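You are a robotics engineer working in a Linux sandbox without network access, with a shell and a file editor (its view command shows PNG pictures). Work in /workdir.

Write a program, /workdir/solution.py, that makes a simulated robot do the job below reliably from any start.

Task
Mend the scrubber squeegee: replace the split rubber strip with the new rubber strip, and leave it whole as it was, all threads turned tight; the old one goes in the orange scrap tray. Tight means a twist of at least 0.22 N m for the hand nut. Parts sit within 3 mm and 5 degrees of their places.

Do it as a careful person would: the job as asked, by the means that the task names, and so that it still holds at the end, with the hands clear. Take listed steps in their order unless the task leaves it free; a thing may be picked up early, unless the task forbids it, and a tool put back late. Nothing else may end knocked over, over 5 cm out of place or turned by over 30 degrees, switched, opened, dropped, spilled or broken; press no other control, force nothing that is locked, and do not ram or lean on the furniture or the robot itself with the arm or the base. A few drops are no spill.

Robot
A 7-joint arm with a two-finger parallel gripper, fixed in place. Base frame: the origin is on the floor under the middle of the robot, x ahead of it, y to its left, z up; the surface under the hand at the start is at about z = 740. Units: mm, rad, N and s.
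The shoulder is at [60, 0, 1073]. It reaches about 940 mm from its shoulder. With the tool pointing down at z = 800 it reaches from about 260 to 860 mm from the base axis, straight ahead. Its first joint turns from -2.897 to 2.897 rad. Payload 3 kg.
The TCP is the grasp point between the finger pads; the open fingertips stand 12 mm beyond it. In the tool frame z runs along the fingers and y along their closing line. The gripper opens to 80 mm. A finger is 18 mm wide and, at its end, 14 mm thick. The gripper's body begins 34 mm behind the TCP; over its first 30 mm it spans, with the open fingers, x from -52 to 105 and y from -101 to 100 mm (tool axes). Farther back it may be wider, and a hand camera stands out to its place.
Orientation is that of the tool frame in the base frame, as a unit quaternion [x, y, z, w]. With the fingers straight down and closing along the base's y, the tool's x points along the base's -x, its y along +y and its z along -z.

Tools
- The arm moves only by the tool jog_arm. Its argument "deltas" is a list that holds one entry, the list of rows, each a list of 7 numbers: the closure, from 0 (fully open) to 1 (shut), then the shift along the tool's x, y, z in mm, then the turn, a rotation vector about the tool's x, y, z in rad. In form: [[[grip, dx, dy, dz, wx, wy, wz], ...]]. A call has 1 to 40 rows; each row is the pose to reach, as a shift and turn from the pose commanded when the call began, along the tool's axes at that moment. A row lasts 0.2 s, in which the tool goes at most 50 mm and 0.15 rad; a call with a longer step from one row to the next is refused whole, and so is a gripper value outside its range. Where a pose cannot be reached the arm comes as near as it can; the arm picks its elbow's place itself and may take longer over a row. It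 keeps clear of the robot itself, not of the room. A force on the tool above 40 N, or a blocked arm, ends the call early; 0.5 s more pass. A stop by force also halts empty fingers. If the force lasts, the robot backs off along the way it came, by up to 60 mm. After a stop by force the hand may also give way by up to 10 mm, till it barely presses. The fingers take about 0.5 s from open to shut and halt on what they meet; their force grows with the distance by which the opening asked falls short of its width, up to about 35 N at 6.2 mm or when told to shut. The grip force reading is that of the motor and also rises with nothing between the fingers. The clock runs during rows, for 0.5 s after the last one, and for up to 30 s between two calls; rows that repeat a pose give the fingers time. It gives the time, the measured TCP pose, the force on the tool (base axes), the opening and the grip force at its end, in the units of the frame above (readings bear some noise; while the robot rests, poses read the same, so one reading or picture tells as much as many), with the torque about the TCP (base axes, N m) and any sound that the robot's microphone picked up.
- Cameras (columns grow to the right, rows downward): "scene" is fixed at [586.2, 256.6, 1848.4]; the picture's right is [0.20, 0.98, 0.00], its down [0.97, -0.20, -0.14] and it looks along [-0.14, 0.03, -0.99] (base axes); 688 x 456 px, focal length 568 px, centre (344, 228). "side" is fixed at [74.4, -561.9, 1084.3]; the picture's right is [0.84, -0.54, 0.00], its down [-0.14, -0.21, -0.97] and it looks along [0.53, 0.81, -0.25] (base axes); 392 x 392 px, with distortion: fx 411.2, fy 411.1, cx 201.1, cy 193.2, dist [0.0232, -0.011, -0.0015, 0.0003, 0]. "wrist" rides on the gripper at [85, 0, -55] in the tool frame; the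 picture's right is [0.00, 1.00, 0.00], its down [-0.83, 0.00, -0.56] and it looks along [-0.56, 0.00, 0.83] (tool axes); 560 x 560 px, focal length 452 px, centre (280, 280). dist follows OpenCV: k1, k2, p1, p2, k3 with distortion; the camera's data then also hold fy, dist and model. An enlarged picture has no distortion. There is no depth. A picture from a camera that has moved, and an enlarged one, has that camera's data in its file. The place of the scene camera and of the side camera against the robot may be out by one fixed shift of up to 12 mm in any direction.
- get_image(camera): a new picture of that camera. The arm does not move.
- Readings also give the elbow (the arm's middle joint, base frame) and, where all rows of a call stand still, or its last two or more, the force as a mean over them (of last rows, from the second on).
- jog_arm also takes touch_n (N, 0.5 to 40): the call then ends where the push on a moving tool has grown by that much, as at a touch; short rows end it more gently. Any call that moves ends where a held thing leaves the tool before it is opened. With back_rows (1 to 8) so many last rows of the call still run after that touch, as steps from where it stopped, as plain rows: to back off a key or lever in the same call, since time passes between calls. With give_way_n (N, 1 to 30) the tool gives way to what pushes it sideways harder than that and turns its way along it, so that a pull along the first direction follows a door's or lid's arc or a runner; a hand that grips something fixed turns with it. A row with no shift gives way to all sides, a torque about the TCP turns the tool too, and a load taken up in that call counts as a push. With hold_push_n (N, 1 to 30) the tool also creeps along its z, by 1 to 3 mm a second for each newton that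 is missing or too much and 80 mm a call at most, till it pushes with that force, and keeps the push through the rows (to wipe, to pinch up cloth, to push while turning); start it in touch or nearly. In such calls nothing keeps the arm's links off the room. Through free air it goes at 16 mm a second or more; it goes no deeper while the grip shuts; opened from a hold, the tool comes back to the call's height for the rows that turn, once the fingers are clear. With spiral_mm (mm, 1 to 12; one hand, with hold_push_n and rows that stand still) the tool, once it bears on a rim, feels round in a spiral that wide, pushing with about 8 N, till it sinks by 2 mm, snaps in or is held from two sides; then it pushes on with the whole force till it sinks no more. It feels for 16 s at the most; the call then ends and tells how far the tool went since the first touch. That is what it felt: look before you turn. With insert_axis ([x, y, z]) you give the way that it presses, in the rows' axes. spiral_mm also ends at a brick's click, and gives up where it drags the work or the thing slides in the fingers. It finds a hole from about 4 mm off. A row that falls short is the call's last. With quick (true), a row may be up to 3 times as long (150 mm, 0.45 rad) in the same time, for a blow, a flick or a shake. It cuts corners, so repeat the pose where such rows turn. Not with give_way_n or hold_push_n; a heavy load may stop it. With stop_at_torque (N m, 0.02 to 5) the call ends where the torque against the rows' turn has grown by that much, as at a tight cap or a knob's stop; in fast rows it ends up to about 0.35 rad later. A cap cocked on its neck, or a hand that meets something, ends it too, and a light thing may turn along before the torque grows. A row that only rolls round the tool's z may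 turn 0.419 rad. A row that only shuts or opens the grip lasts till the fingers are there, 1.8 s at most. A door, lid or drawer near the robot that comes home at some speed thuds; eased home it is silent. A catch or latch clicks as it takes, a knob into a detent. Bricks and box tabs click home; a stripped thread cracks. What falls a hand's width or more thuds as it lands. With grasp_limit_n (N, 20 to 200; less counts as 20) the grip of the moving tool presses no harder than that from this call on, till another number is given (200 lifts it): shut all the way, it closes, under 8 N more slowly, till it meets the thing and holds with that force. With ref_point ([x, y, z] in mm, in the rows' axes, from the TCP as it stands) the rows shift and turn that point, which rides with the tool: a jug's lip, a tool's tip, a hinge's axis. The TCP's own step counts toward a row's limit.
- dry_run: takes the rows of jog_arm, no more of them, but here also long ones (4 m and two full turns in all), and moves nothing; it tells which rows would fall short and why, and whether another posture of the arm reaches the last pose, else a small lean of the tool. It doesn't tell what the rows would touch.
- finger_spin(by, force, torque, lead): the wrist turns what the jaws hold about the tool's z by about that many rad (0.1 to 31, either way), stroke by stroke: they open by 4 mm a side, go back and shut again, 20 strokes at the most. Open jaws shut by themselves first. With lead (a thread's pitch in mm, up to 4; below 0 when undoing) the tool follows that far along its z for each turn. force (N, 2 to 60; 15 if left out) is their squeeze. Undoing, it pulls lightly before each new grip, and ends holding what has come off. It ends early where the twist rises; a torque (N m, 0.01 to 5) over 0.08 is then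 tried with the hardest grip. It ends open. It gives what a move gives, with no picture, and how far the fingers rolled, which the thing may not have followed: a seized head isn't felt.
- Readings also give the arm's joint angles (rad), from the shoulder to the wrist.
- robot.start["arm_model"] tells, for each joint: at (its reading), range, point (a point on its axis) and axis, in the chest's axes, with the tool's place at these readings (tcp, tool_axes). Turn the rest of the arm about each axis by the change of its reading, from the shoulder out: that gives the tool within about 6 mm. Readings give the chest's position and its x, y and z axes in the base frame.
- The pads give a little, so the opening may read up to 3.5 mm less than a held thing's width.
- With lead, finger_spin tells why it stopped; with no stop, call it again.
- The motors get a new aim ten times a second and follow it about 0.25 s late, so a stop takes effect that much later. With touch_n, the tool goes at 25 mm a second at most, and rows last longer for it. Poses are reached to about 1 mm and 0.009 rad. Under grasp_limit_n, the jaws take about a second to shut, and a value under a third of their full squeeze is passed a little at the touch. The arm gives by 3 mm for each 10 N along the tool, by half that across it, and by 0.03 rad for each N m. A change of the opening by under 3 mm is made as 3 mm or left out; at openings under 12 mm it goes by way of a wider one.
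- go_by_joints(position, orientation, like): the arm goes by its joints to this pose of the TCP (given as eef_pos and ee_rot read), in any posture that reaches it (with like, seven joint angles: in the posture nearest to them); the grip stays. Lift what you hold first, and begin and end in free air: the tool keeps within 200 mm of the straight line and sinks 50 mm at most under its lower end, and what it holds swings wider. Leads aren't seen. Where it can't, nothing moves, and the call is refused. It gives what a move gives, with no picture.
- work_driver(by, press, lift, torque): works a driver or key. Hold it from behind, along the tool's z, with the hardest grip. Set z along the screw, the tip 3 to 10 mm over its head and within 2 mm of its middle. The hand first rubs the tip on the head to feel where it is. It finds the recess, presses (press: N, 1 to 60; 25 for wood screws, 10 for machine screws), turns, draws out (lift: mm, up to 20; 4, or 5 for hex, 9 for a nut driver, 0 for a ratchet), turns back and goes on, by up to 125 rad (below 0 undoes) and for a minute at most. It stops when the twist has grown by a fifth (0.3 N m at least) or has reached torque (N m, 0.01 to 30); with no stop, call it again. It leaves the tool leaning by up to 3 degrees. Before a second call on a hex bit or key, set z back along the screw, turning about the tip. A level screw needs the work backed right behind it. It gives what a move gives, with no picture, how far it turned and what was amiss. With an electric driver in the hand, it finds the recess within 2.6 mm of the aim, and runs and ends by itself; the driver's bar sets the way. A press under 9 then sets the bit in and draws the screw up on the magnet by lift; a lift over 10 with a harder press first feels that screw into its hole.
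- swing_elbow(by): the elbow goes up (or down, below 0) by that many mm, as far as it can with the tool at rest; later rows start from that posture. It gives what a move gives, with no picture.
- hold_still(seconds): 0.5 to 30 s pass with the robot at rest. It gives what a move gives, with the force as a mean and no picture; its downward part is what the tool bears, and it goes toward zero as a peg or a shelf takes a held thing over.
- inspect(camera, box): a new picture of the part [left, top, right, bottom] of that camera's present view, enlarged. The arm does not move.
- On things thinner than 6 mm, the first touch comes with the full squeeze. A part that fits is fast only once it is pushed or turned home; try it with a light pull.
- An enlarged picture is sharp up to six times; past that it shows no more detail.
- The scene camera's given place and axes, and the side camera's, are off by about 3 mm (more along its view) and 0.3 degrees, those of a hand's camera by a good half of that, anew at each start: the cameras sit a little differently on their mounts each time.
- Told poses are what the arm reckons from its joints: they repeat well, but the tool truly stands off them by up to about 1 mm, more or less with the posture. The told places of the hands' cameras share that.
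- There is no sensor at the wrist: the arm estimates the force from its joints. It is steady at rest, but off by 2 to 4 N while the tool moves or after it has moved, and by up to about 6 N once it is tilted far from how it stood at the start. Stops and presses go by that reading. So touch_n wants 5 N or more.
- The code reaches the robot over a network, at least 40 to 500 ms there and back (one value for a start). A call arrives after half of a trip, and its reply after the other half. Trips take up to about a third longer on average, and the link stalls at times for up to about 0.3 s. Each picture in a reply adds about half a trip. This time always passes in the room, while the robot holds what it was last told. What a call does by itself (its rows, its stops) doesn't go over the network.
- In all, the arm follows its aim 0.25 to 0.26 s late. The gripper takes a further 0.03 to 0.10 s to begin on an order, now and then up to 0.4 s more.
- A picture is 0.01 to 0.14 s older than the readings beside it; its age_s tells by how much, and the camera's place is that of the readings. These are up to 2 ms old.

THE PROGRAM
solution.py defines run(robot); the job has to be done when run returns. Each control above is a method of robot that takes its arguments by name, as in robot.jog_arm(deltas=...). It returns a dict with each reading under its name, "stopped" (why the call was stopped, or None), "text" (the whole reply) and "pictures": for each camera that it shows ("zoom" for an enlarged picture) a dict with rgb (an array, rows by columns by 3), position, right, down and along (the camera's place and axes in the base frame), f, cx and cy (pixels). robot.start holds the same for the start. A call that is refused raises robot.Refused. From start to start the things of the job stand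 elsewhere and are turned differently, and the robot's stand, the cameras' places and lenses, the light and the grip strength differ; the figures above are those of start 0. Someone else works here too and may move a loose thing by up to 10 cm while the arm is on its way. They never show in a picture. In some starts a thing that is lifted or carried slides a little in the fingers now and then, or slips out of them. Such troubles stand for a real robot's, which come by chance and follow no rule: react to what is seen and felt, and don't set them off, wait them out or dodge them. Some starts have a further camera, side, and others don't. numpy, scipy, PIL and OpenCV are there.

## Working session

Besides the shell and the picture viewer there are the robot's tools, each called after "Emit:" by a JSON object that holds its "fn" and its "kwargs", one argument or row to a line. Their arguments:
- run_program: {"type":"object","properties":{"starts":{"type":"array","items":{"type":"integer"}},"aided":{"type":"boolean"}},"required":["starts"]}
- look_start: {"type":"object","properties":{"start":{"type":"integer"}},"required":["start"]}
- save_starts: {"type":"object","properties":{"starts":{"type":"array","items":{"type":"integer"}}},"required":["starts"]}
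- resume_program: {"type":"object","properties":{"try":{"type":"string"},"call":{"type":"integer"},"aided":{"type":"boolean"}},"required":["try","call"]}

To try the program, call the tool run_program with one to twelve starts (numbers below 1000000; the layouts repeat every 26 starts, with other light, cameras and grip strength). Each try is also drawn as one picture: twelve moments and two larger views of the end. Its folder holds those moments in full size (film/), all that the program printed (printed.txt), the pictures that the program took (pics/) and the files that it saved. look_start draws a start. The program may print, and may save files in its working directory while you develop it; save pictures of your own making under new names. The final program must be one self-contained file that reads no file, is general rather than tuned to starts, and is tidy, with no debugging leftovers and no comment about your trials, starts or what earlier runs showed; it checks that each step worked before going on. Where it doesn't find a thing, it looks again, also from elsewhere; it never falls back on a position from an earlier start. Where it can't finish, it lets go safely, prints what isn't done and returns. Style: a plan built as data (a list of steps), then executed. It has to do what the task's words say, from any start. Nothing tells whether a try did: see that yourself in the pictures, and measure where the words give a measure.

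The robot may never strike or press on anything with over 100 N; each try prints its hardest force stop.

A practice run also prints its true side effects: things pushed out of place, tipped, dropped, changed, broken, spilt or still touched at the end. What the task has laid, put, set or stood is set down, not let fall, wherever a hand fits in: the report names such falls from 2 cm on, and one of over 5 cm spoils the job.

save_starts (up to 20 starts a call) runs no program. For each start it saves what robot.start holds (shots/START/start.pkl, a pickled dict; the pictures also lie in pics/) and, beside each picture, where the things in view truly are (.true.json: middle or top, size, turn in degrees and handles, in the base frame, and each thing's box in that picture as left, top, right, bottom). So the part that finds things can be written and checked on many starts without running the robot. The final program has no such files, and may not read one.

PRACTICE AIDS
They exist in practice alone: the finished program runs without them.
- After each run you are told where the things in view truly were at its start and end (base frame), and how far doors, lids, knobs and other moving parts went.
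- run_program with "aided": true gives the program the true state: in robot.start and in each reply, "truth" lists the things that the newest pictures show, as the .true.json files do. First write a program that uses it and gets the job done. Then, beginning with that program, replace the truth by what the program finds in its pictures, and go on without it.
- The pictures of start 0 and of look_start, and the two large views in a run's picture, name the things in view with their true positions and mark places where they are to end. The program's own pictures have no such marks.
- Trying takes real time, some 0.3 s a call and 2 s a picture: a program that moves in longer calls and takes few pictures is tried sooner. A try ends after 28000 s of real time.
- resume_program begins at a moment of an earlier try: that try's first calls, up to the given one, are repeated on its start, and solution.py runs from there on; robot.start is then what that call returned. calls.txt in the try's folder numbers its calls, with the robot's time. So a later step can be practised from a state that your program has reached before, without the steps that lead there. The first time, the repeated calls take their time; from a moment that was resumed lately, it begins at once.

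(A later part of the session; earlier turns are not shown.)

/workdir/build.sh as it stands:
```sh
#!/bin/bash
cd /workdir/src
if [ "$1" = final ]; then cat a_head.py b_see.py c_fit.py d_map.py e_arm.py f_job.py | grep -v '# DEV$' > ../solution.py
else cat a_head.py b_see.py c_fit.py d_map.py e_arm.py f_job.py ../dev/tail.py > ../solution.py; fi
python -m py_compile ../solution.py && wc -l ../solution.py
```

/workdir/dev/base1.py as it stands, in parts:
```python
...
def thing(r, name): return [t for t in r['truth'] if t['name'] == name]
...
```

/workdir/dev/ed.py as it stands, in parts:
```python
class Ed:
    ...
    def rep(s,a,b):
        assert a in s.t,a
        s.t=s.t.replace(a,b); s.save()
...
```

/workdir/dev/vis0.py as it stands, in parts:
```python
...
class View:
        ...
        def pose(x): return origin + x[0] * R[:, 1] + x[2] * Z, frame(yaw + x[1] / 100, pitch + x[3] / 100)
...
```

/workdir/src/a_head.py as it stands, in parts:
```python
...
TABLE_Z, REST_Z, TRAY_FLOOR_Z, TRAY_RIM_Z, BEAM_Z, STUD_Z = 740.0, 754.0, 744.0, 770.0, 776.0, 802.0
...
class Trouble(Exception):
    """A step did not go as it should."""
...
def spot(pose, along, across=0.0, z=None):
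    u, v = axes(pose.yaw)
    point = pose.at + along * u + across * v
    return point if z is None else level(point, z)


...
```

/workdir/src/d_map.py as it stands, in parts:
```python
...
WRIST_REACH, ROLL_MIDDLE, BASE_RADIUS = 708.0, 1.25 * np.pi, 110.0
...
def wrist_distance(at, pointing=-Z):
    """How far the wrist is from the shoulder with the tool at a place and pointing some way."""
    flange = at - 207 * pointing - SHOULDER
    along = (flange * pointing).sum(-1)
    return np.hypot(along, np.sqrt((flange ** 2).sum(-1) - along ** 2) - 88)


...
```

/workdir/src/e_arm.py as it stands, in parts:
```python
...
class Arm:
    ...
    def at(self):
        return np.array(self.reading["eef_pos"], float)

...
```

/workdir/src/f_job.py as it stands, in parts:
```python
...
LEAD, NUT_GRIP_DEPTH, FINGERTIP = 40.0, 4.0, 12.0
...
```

```bash
cd /workdir; sed -n 421,800p src/f_job.py
```

```text
        if arm.feel(30, touch=10):
            arm.feel(tool_at[2] - arm.aim_at[2])
            self.hold, self.tried = None, tried
            raise Trouble(f"the {thing.name} does not come free")
        self.note(thing)
        with suppress(Unseen):
            self.see_held()

    def pick_flat(self, flat):
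        width, opening = breadth(flat), opening_for(flat)
        if flat in self.mounted:
            self.find_studs(45, middle(flat))
            at, turn = self.seat(flat).at, frame(self.squeegee.yaw)
        else:
            at, turn = self.find_free(flat)
        grips = flat_grips(flat, at, turn, flat.thick if flat in self.dropped else 0.0)
        place, tool, cost = self.clearest(flat, grips, opening if flat in self.loose else 0.0)
        log("  grip cost", cost)  # DEV
        self.lower_onto((at + ((place - at) @ turn[:, 0]) * turn[:, 0])[2], place, tool, opening)
        self.arm.shut(width - 6, width + 3)
        self.take(flat, at, turn)

    def grip_nut(self, nut, heading):
        """Shut the fingers on a nut, two lobes to each; tell its top."""
        top = self.find_nut(nut, heading)
        at, turn = on_stud(top), upright(heading)
        if nut in self.loose:
            at, turn, _ = self.clearest(nut, nut_grips(top, heading), NUT_OPENING + 2)
        self.lower_onto(top[2], at, turn, NUT_OPENING + 2)
        self.arm.shut(28, 36)
        if self.arm.width > 32.3:
            self.arm.swing(np.pi / 8)
            self.arm.shut(28, 36)
        return top

    def retrieve(self, nut):
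        """Look at a nut that fell; unless it stands on the table or on its stud, move it to a free spot."""
        heading = roll_middle(self.place_of(nut)) - np.pi / 2
        centre, mouth = self.find_fallen(nut, heading)
        top, slant = centre + 7 * Z, gap(mouth, centre)
        self.note(nut, Pose(top, heading), dropped=True)
        if slant < 2:
            top = self.find_nut(nut, heading)
        if nut in self.dropped:
            at, turn, _ = self.clearest(nut, nut_grips(top, bearing(mouth - centre), slant), NUT_OPENING + 2)
            self.lower_onto(top[2], at, turn, NUT_OPENING + 2)
            self.arm.shut(24, 38)
            self.take(nut, top, frame(heading_of(turn)))
            self.park()

    def let_go(self, room=14.0):
        self.hold = None
        self.arm.open(self.arm.width + room)
        self.arm.go(self.arm.aim_at + 30 * Z, pace=10.0)

    def set_down(self, pose, room=14.0):
        """Lower the held thing till it, or the fingertips beside it, rest at a pose, and let go."""
        thing, (at, turn) = self.hold.thing, self.tool_for(pose)
        lowest = pose.at[2] - thing.thick + FINGERTIP
        self.travel(level(at, max(at[2], lowest) + 40), turn)
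        with suppress(Unseen):
            self.see_held()
        at, turn = self.tool_for(pose)
        self.arm.go(level(at, max(at[2], lowest) + 30), turn)
        short = self.arm.feel(-38, touch=6) - 8
        log("  set down short", short)  # DEV
        if not -7 < short < 12:
            raise Trouble(f"the {thing.name} did not come to rest where it should")
        self.note(thing, pose)
        self.homes[thing] = pose
        if at[2] < lowest:
            self.arm.go(self.arm.aim_at + 2 * Z)
        self.let_go(room)

    def park(self):
        """Set the held thing down on a free spot of the table; a nut leaves room for the bar and before the squeegee."""
        thing, hand, taken = self.hold.thing, Pose(self.arm.at, heading_of(self.arm.axes)), ()
        if thing in NUTS:
            hand = Pose(hand.at, self.squeegee.yaw - np.pi / 2)
        if thing in NUTS and OLD in self.mounted:
            bar = self.table.free_spot(BAR, LEAD, Pose(spot(self.squeegee, LEAD), self.squeegee.yaw), self.studs)
            self.homes[BAR] = Pose(spot(bar, -LEAD, 0, TABLE_Z + BAR.thick), bar.yaw)
            taken = [*discs_at(load_discs(BAR, LEAD), bar.at, bar.yaw), *(spot(self.squeegee, u, -70) for u in range(-150, 151, 50))]
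        free = self.table.free_spot(thing, self.lead, hand, self.posts, taken)
        log("  park", free.at, np.degrees(free.yaw), (free.at - self.squeegee.at) @ frame(self.squeegee.yaw), Table.last)  # DEV
        across = 0.0 if thing in NUTS else -middle(thing)
        self.set_down(Pose(spot(free, -self.lead, across, TABLE_Z + thing.thick), free.yaw))

    def put_back(self):
        """Set the held thing down at its own place, if that is still free and in reach, or else on a free spot."""
        thing = self.hold.thing
        if thing in self.homes:
            home = self.homes[thing]
            at, turn = self.tool_for(home)
            others = [pose.at for other, pose in self.loose.items() if other in NUTS]
            middles = discs_at(body_discs(thing), home.at, home.yaw)
            free = all(gap(middles, other).min() > 38 for other in others)
            free &= all((gap(discs_at(HAND, at, heading_of(turn)), post) > HAND[:, 2]).all() for post in self.posts)
            if free and wrist_distance(at, turn[:, 2]) < WRIST_REACH + 2:
                return self.set_down(home)
        return self.park()

    def carry_to_tray(self):
        """Carry the held strip over the tray; if the tray does not show beside it, draw back for the scene camera."""
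        tray = self.loose[TRAY]
        self.travel(*self.tool_for(Pose(spot(tray, 115 - self.lead, -middle(OLD), TRAY_RIM_Z + 35), tray.yaw)))
        view = self.look()
        near = Pose(view.tool_at + view.tool_axes @ self.hold.offset + (self.lead + 10) * view.tool_axes[:, 0], tray.yaw)
        seen, score = locate(view, model_of(TRAY, TRAY_RIM_Z), tray, 60, 0.02, view.shadow([corners(near, (80, OLD.front, OLD.back), 2)]))
        log("  tray", seen.at - tray.at, np.degrees(seen.yaw - tray.yaw), score)  # DEV
        if score > 0.6 and gap(seen.at, tray.at) < 12:
            self.loose[TRAY] = seen
        else:
            self.travel(*self.tool_for(Pose(level(self.squeegee.at, CRUISE_Z), self.squeegee.yaw)))
            self.find_again(TRAY, self.scene())

    def free_hand(self):
        """After trouble: set down what is still held, or note where it fell; open the fingers and rise."""
        arm = self.arm
        with suppress(Trouble):
            if self.hold and arm.loaded:
                arm.go(level(arm.aim_at, max(arm.aim_at[2], CRUISE_Z)), pace=10.0)
                self.put_back()
        with suppress(Trouble):
            if self.hold and arm.loaded:
                arm.feel(TABLE_Z + 5 - arm.aim_at[2], touch=6)
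        if self.hold:
            thing, offset, turn = self.hold
            at = level(arm.at + arm.axes @ offset, TABLE_Z + thing.thick)
            self.note(thing, Pose(at, bearing((arm.axes @ turn)[:, 0])), dropped=True)
            self.hold = None
        if arm.closure == 1:
            self.let_go()

    def line_up(self, goal, holes):
        """Bring the held thing's holes, which lie this far along it, to their places in a goal pose."""
        arm = self.arm
        at, turn = self.tool_for(goal)
        self.travel(at + 20 * Z, turn)
        for allowed in (0.0, 0.6, 0.7, 0.9, 1.1, 1.1, 1.2, 1.3):
            at, turn = self.see_held()
            if not handy(LEAD, self.lean):
                raise Trouble(f"the {self.hold.thing.name} has tipped in the fingers")
            misses = np.array([at + u * turn[:, 0] - spot(goal, u) for u in holes])
            miss, off_level = gap(misses, 0).max(), np.abs(misses[:, 2]).max()
            log("  miss", miss, misses, np.degrees(wrap(bearing(turn[:, 0]) - goal.yaw)))  # DEV
            if miss > 2.5 or off_level > 2:
                arm.go(*self.tool_for(goal))
            elif miss > allowed:
                yaw = wrap(goal.yaw - bearing(turn[:, 0])) if len(holes) > 1 else 0.0
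                swivel = frame(FINE_TURN * round(yaw / FINE_TURN))
                shift = (goal.at - arm.at - swivel @ (at - arm.at)) * FLAT @ arm.axes
                arm.go(arm.aim_at + arm.aim_axes @ (FINE_SHIFT * np.round(shift / FINE_SHIFT)), swivel @ arm.aim_axes)
            else:
                return at
        raise Trouble(f"the {self.hold.thing.name} does not line up with the studs")

    def spin(self, way, half_turns):
        """Turn a nut by half turns, way +1 to tighten and -1 to undo; it stays in the grip."""
        for count in range(half_turns):
            if count:
                self.arm.swing(-way * np.pi)
            self.arm.screw(way * np.pi)

    def centre_on(self, top):
        self.arm.go(on_stud(top), upright(heading_of(self.arm.aim_axes)))

    def spin_and_see(self, way, half_turns):
        """Spin a nut, then centre the open fingers on it for more; tell its top."""
        self.spin(way, half_turns)
        top = self.nut_top(-way * np.pi)
        self.centre_on(top)
        return top

    def undo(self, top):
        """Unscrew the nut in the grip till it is off its thread; tell its top."""
        for _ in range(3):
            half_turns = int(2 * (NUT_FREE_Z - top[2]) / THREAD_PITCH) - 1
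            if half_turns > 1:
                top = self.spin_and_see(-1, half_turns)
        if top[2] < NUT_FREE_Z - 1.5 * THREAD_PITCH:
            raise Trouble("the nut does not come undone")
        self.arm.swing(0.0)
        self.centre_on(level(top, NUT_FREE_Z - 2 * THREAD_PITCH))
        self.spin(-1, 4)
        return level(top, NUT_FREE_Z)

    def set_on_stud(self, nut):
        """Set the held nut on the tip of its stud and centre the open fingers on it; tell its top."""
        arm, stud = self.arm, spot(self.squeegee, nut.u, 0, STUD_Z)
        heading = roll_middle(stud) + np.pi / 2
        stud = self.find_stud(nut.u, self.look_from(stud, heading, 45, 38))
        hovering = self.line_up(Pose(stud + (nut.thick + 4) * Z, heading), (0.0,))
        arm.press(hovering[2] - NUT_FREE_Z + 1)
        top, _ = self.see_held()
        log("  nut short", top - level(stud, NUT_FREE_Z))  # DEV
        if top[2] > NUT_FREE_Z + 1.7:
            arm.feel_round()
            top, _ = self.see_held()
            log("  nut short spiral", top - level(stud, NUT_FREE_Z))  # DEV
        if top[2] > NUT_FREE_Z + 2.5 or gap(top, stud) > 5:
            raise Trouble("the nut does not go onto its stud")
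        self.note(nut, mounted=True)
        self.hold = None
        arm.open(NUT_OPENING)
        self.centre_on(level(stud, NUT_FREE_Z))
        return level(stud, NUT_FREE_Z)

    def tighten(self):
        """Turn a nut on in small steps till it twists back hard."""
        arm, twists, turned, step = self.arm, [], 0.0, 0.1
        arm.shut(28, 36)
        settled = arm.width
        for _ in range(130):
            arm.screw(step)
            turned, settled = turned + step, min(settled, arm.width)
            twists.append(arm.twist)
            idle = np.median(twists[:-4]) if len(twists) > 12 else 0.0
            twist = np.mean(twists[-4:]) - idle
            log(f"{arm.twist:.2f}/{arm.width - settled:.1f}", end=" ")  # DEV
            if len(twists) >= 3 and (twist >= TIGHT_TWIST or twist >= 0.2 and arm.width > settled + 0.8):
                log("\n  tight", idle, twist)  # DEV
                return
            if turned > np.pi + (1.0 if twist > 0.08 else 0.0):
                arm.swing(-np.pi)
                arm.shut(28, 36)
                turned, settled = turned - np.pi, arm.width
        raise Trouble("the nut does not come tight")

    # ------------------------------------------------------------ actions of the plan

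    def gauge_cameras(self):
        """Correct both cameras' told places by looks at the nuts from several sides."""
        sightings, tops, coarse = [], [], [self.place_of(nut) for nut in NUTS]
        for k, nut in enumerate(NUTS):
            top = coarse[k]
            for n, (turn, back, above) in enumerate(((1.5, 55, 90), (1.5, 0, 25), (0, 45, 42), (-1.5, 45, 42), (-1.5, 0, 25))):
                view = self.look_from(top, roll_middle(top) + turn * (1 - 2 * k), back, above)
                top = see_nut(view, top if n else self.find_near(nut, Pose(top, 0.0), view).at)
                sightings.append((view.picture, view.project(top), k))
            tops.append(top)
        self.mount, tops = fit_mount(sightings, tops)
        log("  mount", self.mount * [1, 1, 1, 1000, 1000, 1000], tops, gap(*tops), tops - coarse)  # DEV
        if abs(gap(*tops) - 2 * STUD_U) > 1.5 or gap(tops, coarse).max() > 25:
            raise Trouble("the squeegee has moved")
        self.scene_shift = (tops - coarse).mean(0) * FLAT

    def take_off_nut(self, nut):
        if nut in self.dropped:
            self.retrieve(nut)
        if nut in self.mounted:
            top = self.undo(self.grip_nut(nut, roll_middle(self.place_of(nut)) - np.pi / 2))
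            self.take(nut, top, frame(heading_of(self.arm.axes)))
            self.park()

    def take_off_bar(self):
        if BAR in self.dropped:
            self.find_free(BAR)
        if BAR in self.mounted:
            self.pick_flat(BAR)
            self.park()
        elif BAR in self.dropped:
            self.pick_flat(BAR)
            self.put_back()

    def scrap_old_strip(self):
        if OLD in self.mounted or not lies_in(self.loose[TRAY], self.loose[OLD]):
            self.pick_flat(OLD)
            self.carry_to_tray()
            tray = self.loose[TRAY]
            self.set_down(Pose(spot(tray, 0, -middle(OLD), TRAY_FLOOR_Z + OLD.thick), tray.yaw), room=4.0)
        view = self.look_from(spot(self.loose[OLD], 110), self.loose[OLD].yaw, 0, 150)
        self.loose[OLD] = strip = self.find_near(OLD, self.loose[OLD], view)
        self.loose[TRAY] = self.find_near(TRAY, self.loose[TRAY], view, view.shadow([corners(strip, extent(OLD), 2)]))
        if not lies_in(self.loose[TRAY], strip):
            self.dropped.add(OLD)
            raise Trouble("the split strip does not lie in the tray")
        self.note(OLD)

    def lay_on(self, flat):
        if flat in self.dropped:
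            self.find_free(flat)
        if flat in self.mounted:
            return
        self.pick_flat(flat)
        if not handy(self.lead, self.lean):
            self.put_back()
            self.survey()
            self.pick_flat(flat)
        self.find_studs(30, flat.front - flat.back - 7)
        seated = self.seat(flat)
        hovering = self.line_up(Pose(level(seated.at, STUD_Z + flat.thick + 5), seated.yaw), (-STUD_U, STUD_U))
        short = self.arm.press(10)
        view = self.look()
        expected = view.tool_axes @ self.hold.axes
        _, tilted = see_edges(view, flat, view.tool_at + view.tool_axes @ self.hold.offset, expected)
        log("  threading", short, np.degrees(tilted[2, 0] - expected[2, 0]))  # DEV
        if short > 2 or abs(tilted[2, 0] - expected[2, 0]) > 0.015:
            raise Trouble(f"the {flat.name} does not go over the studs")
        short = self.arm.press(hovering[2] - 10 + short - seated.at[2] + 5) - 5
        log("  laid short", short)  # DEV
        self.note(flat, seated, dropped=True)
        self.let_go()
        self.arm.go(level(self.arm.aim_at, CRUISE_Z))
        at, turn = see_edges(self.look(), flat, seated.at, frame(seated.yaw))
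        log("  laid", at - seated.at, np.degrees([wrap(bearing(turn[:, 0]) - seated.yaw), turn[2, 0]]))  # DEV
        if not self.is_seated(flat, at, turn):
            raise Trouble(f"the {flat.name} is not in its seat")
        self.note(flat, mounted=True)

    def screw_on_nut(self, nut):
        if nut in self.dropped:
            self.retrieve(nut)
        top = self.grip_nut(nut, self.loose[nut].yaw if nut in self.loose else roll_middle(self.place_of(nut)) + np.pi / 2)
        if nut in self.loose:
            self.take(nut, top, frame(heading_of(self.arm.axes)))
            top = self.set_on_stud(nut)
        for _ in range(3):
            half_turns = int(2 * (top[2] - NUT_SEAT_Z) / THREAD_PITCH - 1.5)
            if half_turns > 0:
                top = self.spin_and_see(+1, half_turns)
        if top[2] > NUT_SEAT_Z + 1.5 * THREAD_PITCH:
            raise Trouble("the nut does not take the thread")
        self.tighten()
        self.let_go()
        if self.find_nut(nut, heading_of(self.arm.axes))[2] > NUT_SEAT_Z + 1.5 * THREAD_PITCH:
            raise Trouble("the nut is not down on the bar")

    def stand_clear(self):
        """The survey before this action has taken the hand away; all that is left is to check."""
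        if set(self.mounted) != {NEW, BAR, *NUTS}:
            raise Trouble("the squeegee is not whole")


PLAN = [
    Step("gauge the cameras", Job.gauge_cameras, ()),
    Step("take off the first hand nut", Job.take_off_nut, (NUTS[0],)),
    Step("take off the second hand nut", Job.take_off_nut, (NUTS[1],)),
    Step("take off the clamp bar", Job.take_off_bar, ()),
    Step("put the split strip in the scrap tray", Job.scrap_old_strip, ()),
    Step("lay the new strip on the studs", Job.lay_on, (NEW,)),
    Step("lay the clamp bar on the studs", Job.lay_on, (BAR,)),
    Step("screw the first hand nut on tight", Job.screw_on_nut, (NUTS[0],)),
    Step("screw the second hand nut on tight", Job.screw_on_nut, (NUTS[1],)),
    Step("stand clear", Job.stand_clear, ()),
]
ATTEMPTS = 10


def carry_out(job, step):
    for _ in range(ATTEMPTS):
        try:
            job.free_hand()
            job.survey()
            step.action(job, *step.args)
            return True
        except (Trouble, job.robot.Refused) as trouble:
            print(f"{step.name}: {trouble}")
            log_trouble()  # DEV
    return False


def run(robot):
    job = Job(robot)
    for number, step in enumerate(PLAN):
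        log("STEP", step.name)  # DEV
        if not carry_out(job, step):
            with suppress(Trouble, robot.Refused):
                job.free_hand()
            print("Not done:", "; ".join(left.name for left in PLAN[number:]))
            return
    print("The squeegee is mended.")
```

```bash
cd /workdir; cat src/b_see.py src/c_fit.py; cat dev/ed.py dev/lg.sh dev/from.sh
```

```text
# ---------------------------------------------------------------- pictures

CAMERA_AT = np.array([85.0, 0.0, -55.0])
CAMERA_AXES = np.array([[0.0, -125.0, -85.0], [1.0, 0.0, 0.0], [0.0, -85.0, 125.0]]) / [1, *[np.hypot(85, 125)] * 2]
FINGER_ROW = 0.72


class View:
    """A picture and its camera, corrected by a shift and a turn in the camera's own axes."""

    def __init__(self, picture, correction=np.zeros(6), on_hand=False):
        told = Rotation.from_matrix(np.column_stack([picture[k] for k in ("right", "down", "along")])).as_matrix()
        self.picture, self.on_hand = picture, on_hand
        self.rgb = picture["rgb"].astype(np.float32)
        self.at = np.array(picture["position"]) + told @ correction[:3]
        self.axes = told @ Rotation.from_rotvec(correction[3:]).as_matrix()
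        self.f, self.centre = picture["f"], np.array([picture["cx"], picture["cy"]]) - 0.5
        self.tool_axes = told @ CAMERA_AXES.T
        self.tool_at = np.array(picture["position"]) - self.tool_axes @ CAMERA_AT

    def project(self, points):
        q = (points - self.at) @ self.axes
        return self.centre + self.f * q[..., :2] / q[..., 2:]

    def rays(self, pixels):
        return np.insert((pixels - self.centre) / self.f, 2, 1.0, axis=-1) @ self.axes.T

    def on_plane(self, pixels, z):
        rays = self.rays(pixels)
        return self.at + rays * (z - self.at[2]) / rays[..., 2:]

    def from_above(self, layer, pose, half, cell):
        """A layer of the picture laid on the level plane through a pose; columns run along u, rows along v."""
        u, v = axes(pose.yaw)
        basis = np.column_stack([cell * u, cell * v, pose.at - half * cell * (u + v) - self.at])
        lens = np.array([[self.f, 0, self.centre[0]], [0, self.f, self.centre[1]], [0, 0, 1]])
        return cv2.warpPerspective(layer, lens @ self.axes.T @ basis, (2 * half + 1,) * 2,
                                   flags=cv2.INTER_LINEAR | cv2.WARP_INVERSE_MAP)

    def colours(self):
        """The class of each pixel: the palette's nearest in log(red / green) and log(green / blue), the table being grey."""
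        r, g, b = np.moveaxis(np.log(cv2.GaussianBlur(self.rgb, (0, 0), 0.8) + 4), -1, 0)
        chroma, light = np.stack([r - g, g - b], -1), (r + g + b) / 3
        off_centre = np.linalg.norm(np.moveaxis(np.indices(light.shape)[::-1], 0, -1) - self.centre, axis=-1) / self.f
        grey = (chroma[..., 0] < 0.32) & (chroma[..., 1] < 0.36) & (self.on_hand | (off_centre < 0.25))
        chroma -= np.median(chroma[grey], axis=0)
        nearest = np.linalg.norm(chroma[..., None, :] - np.array(list(PALETTE), np.float32), axis=-1).argmin(-1)
        classes = np.array(list(PALETTE.values()))[nearest]
        classes[(classes == GREY) & (light < np.percentile(light[grey], 70) - 0.65)] = DARK
        return classes

    def open_pixels(self):
        """1 where the fingers cannot be in the way."""
        mask = np.ones(self.rgb.shape[:2], np.float32)
        if self.on_hand:
            mask[int(FINGER_ROW * len(mask)):] = 0
        return mask

    def shadow(self, outlines):
        """1 where the picture shows what lies inside any of these outlines."""
        mask = np.zeros(self.rgb.shape[:2], np.float32)
        for points in outlines:
            ahead = points + np.maximum(5 - (points - self.at) @ self.axes[:, 2:], 0) * self.axes[:, 2]
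            cv2.fillConvexPoly(mask, cv2.convexHull(np.rint(self.project(ahead)).astype(np.int32)), 1)
        return mask


def outline(colours, z, u, v0, v1, rim=10.0, blur=0.0):
    """Patches for a rectangle of some colours with other colours all round it, beyond a blur along its sides."""
    return [Patch(colours, 1, z, -u, u, v0, v1),
            Patch(colours, -1, z, -u, u, v0 - blur - rim, v0 - blur), Patch(colours, -1, z, -u, u, v1 + blur, v1 + blur + rim),
            Patch(colours, -1, z, -u - 2 * rim, -u, v0, v1), Patch(colours, -1, z, u, u + 2 * rim, v0, v1)]


def model_of(thing, top):
    """A loose thing with its top at some height. The bar's flanks and shadows round it are as dark as its top."""
    u, front, back = extent(thing)
    if thing is BAR:
        return outline(thing.colours, top, u, front, back, rim=6.0, blur=5.0)
    return outline(thing.colours, top - 6 if thing in NUTS else top, u, front, back, min((back - front) / 2, 20))


def squeegee_model(layers):
    """The squeegee with these flat parts on its studs, from the bottom up."""
    hose = [Patch((DARK,), 1, 758, -12, 12, 22, 56)]
    if not layers:
        lip, before, _, *ends = outline((DARK,), 748, 158, -32, -18)
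        return hose + [lip, before, *ends, Patch((DARK,), -1, BEAM_Z, -155, 155, -12, 2)]
    strip, top = layers[0], layers[0].seat + layers[0].thick
    if len(layers) == 1:
        return hose + model_of(strip, top)
    return (hose + outline(strip.colours, top, HALF_LENGTH, strip.front, BAR.front)
            + [Patch((DARK, YELLOW), 1, top + BAR.thick, -HALF_LENGTH, HALF_LENGTH, BAR.front, BAR.back)])


def locate(view, model, near, reach, swing, hidden=None, avoid=()):
    """Where a model of coloured patches fits a view best, and how well (1 at best).

    The search goes up to reach from the place of near and up to swing from its yaw.
    """
    classes, seen = view.colours(), view.open_pixels() * (1 if hidden is None else 1 - hidden)
    votes = {p.colours: np.where(np.isin(classes, p.colours), seen, -seen) for p in model}
    size = max(max(np.abs(p[3:])) for p in model)

    def sums(layers, pose, n, cell):
        pad = int(size / cell) + 2
        tables = {key: cv2.integral(view.from_above(layers[key[0]], Pose(level(pose.at, key[1]), pose.yaw), n + pad, cell))
                  for key in {(p.colours, p.z) for p in model}}
        for p in model:
            u0, u1, v0, v1 = (slice(k, k + 2 * n + 1) for k in np.floor(np.array(p[3:]) / cell + pad + 1).astype(int))
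            table = tables[p.colours, p.z]
            yield p.sign, cell ** 2 * (table[v1, u1] - table[v0, u1] - table[v1, u0] + table[v0, u0])

    def search(near, reach, swing, cell, step):
        n, turns, found = int(reach / cell), int(swing / step), []
        grid = cell * np.arange(-n, n + 1)
        for yaw in near.yaw + step * np.arange(-turns, turns + 1):
            score = sum(sign * total for sign, total in sums(votes, Pose(near.at, yaw), n, cell))
            u, v = axes(yaw)
            for point in avoid:
                score[np.hypot(grid - (point - near.at) @ u, grid[:, None] - (point - near.at) @ v) < 25] = -np.inf
            row, column = np.unravel_index(score.argmax(), score.shape)
            found.append((score.max(), Pose(near.at + grid[column] * u + grid[row] * v, yaw)))
        return max(found, key=lambda entry: entry[0])

    _, pose = search(near, reach, swing, 4.0, 0.05)
    score, pose = search(pose, 10, min(swing, 0.05), 1.0, 0.006)
    visible = sum(total.item() for _, total in sums(dict.fromkeys(votes, seen), pose, 0, 1.0))
    area = sum((p.u1 - p.u0) * (p.v1 - p.v0) for p in model)
    return pose, score / max(visible, min(0.9 * area, 5000 if view.on_hand else np.inf))


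# ---------------------------------------------------------------- close measurements

def sample(image, pixels):
    grid = pixels.reshape(-1, pixels.shape[-2], 2).astype(np.float32)
    values = cv2.remap(image, grid[..., 0], grid[..., 1], cv2.INTER_LINEAR)
    return values.reshape(pixels.shape[:-1] + image.shape[2:])


def arc(centre, radius, count=40, towards=0.0, span=2 * np.pi):
    """Points and tangents of a level arc."""
    outward, tangents = axes(towards + span * ((np.arange(count) + 0.5) / count - 0.5))
    return centre + radius * outward, tangents


def match(view, curves, reach, ways=np.eye(3)[:2], calm=None):
    """The shift, along two ways, that lays curves on the edges of a view and calm points off them; None if none does."""
    points, tangents = (np.vstack(part) for part in zip(*curves))
    along = view.project(points + 0.01 * tangents) - view.project(points)
    along /= np.linalg.norm(along, axis=1, keepdims=True)
    scale = view.f / np.linalg.norm(points.mean(0) - view.at)

    def search(start, step, n, calm=None):
        soft = cv2.GaussianBlur(np.sqrt(view.rgb), (0, 0), max(0.8, 0.7 * step * scale))
        slopes = [cv2.Scharr(soft, -1, *order, scale=1 / 32) for order in ((1, 0), (0, 1))]
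        shifts = start + step * np.mgrid[-n:n + 1, -n:n + 1].reshape(2, -1).T @ ways
        gx, gy = (sample(slope, view.project(points + shifts[:, None])) for slope in slopes)
        across = np.linalg.norm(gx * along[:, 1:] - gy * along[:, :1], axis=-1)
        lengthwise = np.linalg.norm(gx * along[:, :1] + gy * along[:, 1:], axis=-1)
        edges, unrest = np.sqrt(np.maximum(across - lengthwise, 0)).mean(1), 0.0
        if calm is not None:
            unrest = sample(np.linalg.norm(np.dstack(slopes), axis=-1) ** 0.5, view.project(calm + shifts[:, None])).mean(1)
        best = np.argmax(edges - 1.2 * unrest)
        return shifts[best], edges[best], np.median(edges)

    shift, strength, usual = search(np.zeros(3), 0.3, int(reach / 0.3), calm)
    match.last = (strength, strength / max(usual, 1e-6))  # DEV
    return search(shift, 0.04, 10)[0] if strength > max(0.3, usual * (3.5 if calm is None else 2.0)) else None


def see_nut(view, guess, reach=6.0, ways=np.eye(3)[:2]):
    """The middle of a nut's top, from the rings of its insert."""
    shift = match(view, [arc(guess, 4.75), arc(guess, 3.3)], reach, ways)
    if shift is None:
        raise Unseen("the nut is not where it should be")
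    return guess + shift


def blob_near(view, mask, near, reach, least, most):
    """Hull and place of the blob of a mask that is nearest to a point, among those of some area in square mm."""
    contours, _ = cv2.findContours(cv2.morphologyEx(mask.astype(np.uint8), cv2.MORPH_OPEN, disc(7)), cv2.RETR_EXTERNAL, cv2.CHAIN_APPROX_SIMPLE)
    cell, best = (np.linalg.norm(near - view.at) / view.f) ** 2, (None, None)
    for contour in contours:
        if least < cv2.contourArea(contour) * cell < most:
            hull = cv2.fillConvexPoly(np.zeros(mask.shape, np.uint8), cv2.convexHull(contour), 1)
            place = view.on_plane(np.argwhere(hull).mean(0)[::-1], near[2])
            if gap(place, near) < reach:
                reach, best = gap(place, near), (hull, place)
    return best


def see_knob(view, near):
    """Points on the rays to the middle of a nut that may lie anyhow, and to the mouth of its hole."""
    knob, centre = blob_near(view, (view.colours() == YELLOW) * view.open_pixels(), near, 70, 400, 3500)
    if knob is None:
        raise Unseen("the nut is not where it fell")
    red = view.rgb[..., 0]
    hole, mouth = blob_near(view, knob & (red < 0.6 * np.median(red[knob > 0])), centre, 12, 8, 90)
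    return centre, centre if hole is None else mouth


def see_stud(view, guess, foot_z, reach=12.0):
    """The middle of a stud's top, from its outline between its tip and its foot, which has no edges just outside."""
    away, length = bearing(guess - view.at), guess[2] - foot_z
    depths = np.arange(1.5, length, 0.8)[:, None]

    def contour(radius, face):
        flanks = [(guess + side * axes(away)[1] - depths * Z, np.tile(Z, (len(depths), 1))) for side in (-radius, radius)]
        return flanks + [face, arc(guess - Z, radius, 30, away, np.pi), arc(guess - length * Z, radius, 20, away + np.pi, np.pi)]

    calm = np.vstack([points for points, _ in contour(4.1, arc(guess, 1.0, 30))])
    shift = match(view, contour(3.0, arc(guess, 2.0, 20)), reach, calm=calm)
    if shift is None:
        raise Unseen("the stud is not where it should be")
    return guess + shift


def cross_rays(sightings):
    """The point nearest to the rays of some (view, point) pairs."""
    rays = [(view.at, (point - view.at) / np.linalg.norm(point - view.at)) for view, point in sightings]
    normals = [np.eye(3) - np.outer(ray, ray) for _, ray in rays]
    return np.linalg.solve(sum(normals), sum(n @ start for n, (start, _) in zip(normals, rays)))


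def long_edges(view, flat, origin, turn, slack):
    """Side and pixel of the first clear edge on each way outward from a flat part's middle line."""
    stations = np.arange(-150.0, 151.0, 2.0)
    stations = stations[np.abs(np.abs(stations) - STUD_U) > 8, None, None, None] + np.linspace(-1, 1, 9)[:, None, None]
    soft, free = cv2.GaussianBlur(np.sqrt(view.rgb), (0, 0), 0.8), view.open_pixels()

    def profiles(across):
        pixels = view.project(origin + stations * turn[:, 0] + np.outer(across, turn[:, 1]))
        pixels = pixels[(sample(free, pixels) > 0.99).all((1, 2))]
        if not len(pixels):
            raise Unseen(f"the {flat.name} is out of sight")
        return pixels.mean(1), np.linalg.norm(gaussian_filter1d(sample(soft, pixels).mean(1), 1.5, axis=1, order=1), axis=-1)

    found, grain = [], np.median(profiles(np.arange(-4.0, 4.0, 0.1))[1])
    for side, edge in ((-1, flat.front + flat.worn), (1, flat.back)):
        for line, slope in zip(*profiles(edge + side * np.arange(-slack, slack, 0.1))):
            inner, least = slope[1:-1], max(0.01, 4 * grain, 0.35 * slope.max())
            peaks = np.flatnonzero((inner >= slope[:-2]) & (inner > slope[2:]) & (inner > least))
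            if len(peaks):
                found.append((side, *line[peaks[0] + 1]))
    return np.array(found).reshape(-1, 3)


def see_edges(view, flat, origin, turn, slack=5.0):
    """Place and axes of a flat part from its two long edges, which leave open where it is lengthwise."""
    yaw, pitch = bearing(turn[:, 0]), -np.arcsin(turn[2, 0])
    for room in (slack, 3.0, 2.0):
        edges = long_edges(view, flat, origin, frame(yaw, pitch), room)
        sides, rays = edges[:, 0], view.rays(edges[:, 1:])
        wanted = np.where(sides < 0, flat.front + flat.worn, flat.back)

        def moved(x):
            return origin + x[0] * axes(yaw)[1] + x[1] * Z, yaw + x[2] / 100, pitch + x[3] / 100

        def misfit(x):
            at, *angles = moved(x)
            eye, sight = (view.at - at) @ frame(*angles), rays @ frame(*angles)
            depth = np.where((eye[1] - wanted) * sides > 0, -flat.thick, 0)
            return np.r_[eye[1] + sight[:, 1] * (depth - eye[2]) / sight[:, 2] - wanted, 0.01 * x]

        x = least_squares(misfit, np.zeros(4), loss="soft_l1", f_scale=0.2).x
        x = least_squares(misfit, x, loss="cauchy", f_scale=0.1).x
        close = np.abs(misfit(x)[:-4]) < 0.35
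        origin, yaw, pitch = moved(x)
    see_edges.last = [(close[sides == side].sum(), (sides == side).sum()) for side in (-1, 1)]  # DEV
    if min(close[sides == side].sum() for side in (-1, 1)) < 10:
        raise Unseen(f"the edges of the {flat.name} are not where they should be")
    return origin, frame(yaw, pitch)


def see_hole(view, flat, origin, turn):
    """The place of a flat part, set right lengthwise by the hole at its leading end."""
    hole = origin + STUD_U * turn[:, 0]
    lower_rim = arc(hole - flat.thick * Z, HOLE_RADIUS, 12, bearing(hole - view.at), 2.0)
    shift = match(view, [arc(hole, HOLE_RADIUS), lower_rim], 12.0, turn.T[:2])
    if shift is None or abs(shift @ turn[:, 1]) > 1.2:
        raise Unseen(f"the hole of the {flat.name} is not where it should be")
    return origin + (shift @ turn[:, 0]) * turn[:, 0]


def see_flipped(view, flat, origin, turn):
    """Place and axes of a strip that lies upside down: it shows no wear, and its holes lie on the other side."""
    origin, turn = see_edges(view, flat._replace(worn=0.0), origin, turn, 7.0)
    across = 2 * middle(flat) * turn[:, 1]
    origin = see_hole(view, flat, origin + across, turn)
    return (origin, turn @ frame(np.pi)) if flat is NEW else (origin - across, turn)


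def fit_mount(sightings, nuts):
    """The hand camera's correction and the nuts' places, from (picture, pixel, nut) sightings."""
    units = np.array([2.0, 2.0, 2.0, 0.003, 0.003, 0.003])

    def misfit(x):
        tops = x[6:].reshape(-1, 3)
        misses = [(View(picture, x[:6] * units).on_plane(pixel, tops[k, 2]) - tops[k])[:2] for picture, pixel, k in sightings]
        return np.r_[np.ravel(misses) / 0.15, x[:6], tops[:, 2] - NUT_SEAT_Z]

    fit = least_squares(misfit, np.r_[np.zeros(6), np.ravel(nuts)])
    if np.abs(fit.fun[:2 * len(sightings)]).max() * 0.15 > 0.7:
        raise Unseen("the looks at the nuts do not agree")
    return fit.x[:6] * units, fit.x[6:].reshape(-1, 3)

class Ed:
    def __init__(s,n): s.n='/workdir/src/'+n+'.py' if '/' not in n else n; s.t=open(s.n).read()
    def rep(s,a,b):
        assert a in s.t,a
        s.t=s.t.replace(a,b); s.save()
    def span(s,a,b,new):
        i=s.t.index(a); j=s.t.index(b,i+1) if b else len(s.t); s.t=s.t[:i]+new+s.t[j:]; s.save()
    def save(s): open(s.n,'w').write(s.t)
#!/bin/bash
grep -v ' survey ' /workdir/runs/$1/log.txt | sed 's/<run_path>.Trouble: //; s/  */ /g' | cut -c1-${2:-190}
#!/bin/bash
# log from the n-th INJECT/slip on: from.sh run nth lines width
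n=$(grep -n 'INJECT\|held thing left' /workdir/runs/$1/log.txt | grep STOP | sed -n "${2:-1}p" | cut -d: -f1)
tail -n +$((n-1)) /workdir/runs/$1/log.txt | grep -v ' survey \| unseen \|elbow' | sed 's/<run_path>.[A-Za-z]*: //; s/  */ /g; s/; the commanded pose is now the measured one//; s/ (the readings are from after the stop)//; s/carry_out //; s/ match \[.*//' | cut -c1-${4:-150} | head -${3:-30}
```

```bash
cd /workdir/src; cp -r /workdir/src /workdir/dev/src_037; PYTHONPATH=../dev python - <<'E'
from ed import Ed
f=Ed('f_job')
f.rep('''        if not -7 < short < 12:
            raise Trouble(f"the {thing.name} did not come to rest where it should")''','''        if short > 12 or short < -7 and pose.at[2] < REST_Z:
            raise Trouble(f"the {thing.name} did not come to rest where it should")''')
f.rep('''            if free and wrist_distance(at, turn[:, 2]) < WRIST_REACH + 2:''','''            if free and max(wrist_distance(at, turn[:, 2]), wrist_distance(spot(home, LEAD))) < WRIST_REACH:''')
E
cd ..; sed -i 's/^INJECT, SEED, MAXDROPS = .*/INJECT, SEED, MAXDROPS = {}, 0, 5/' dev/tail.py; ./build.sh; grep -n "TABLE_Z + thing.thick" src/f_job.py
```

```text
1595 ../solution.py
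507:        self.set_down(Pose(spot(free, -self.lead, across, TABLE_Z + thing.thick), free.yaw))
549:            at = level(arm.at + arm.axes @ offset, TABLE_Z + thing.thick)
```

```bash
cd /workdir/src; PYTHONPATH=../dev python - <<'E'
from ed import Ed
f=Ed('f_job')
f.rep('''short < -7 and pose.at[2] < REST_Z:''','''short < -7 and pose.at[2] - thing.thick < REST_Z - 5:''')
E
cd ..; ./build.sh
```

```text
1595 ../solution.py
```

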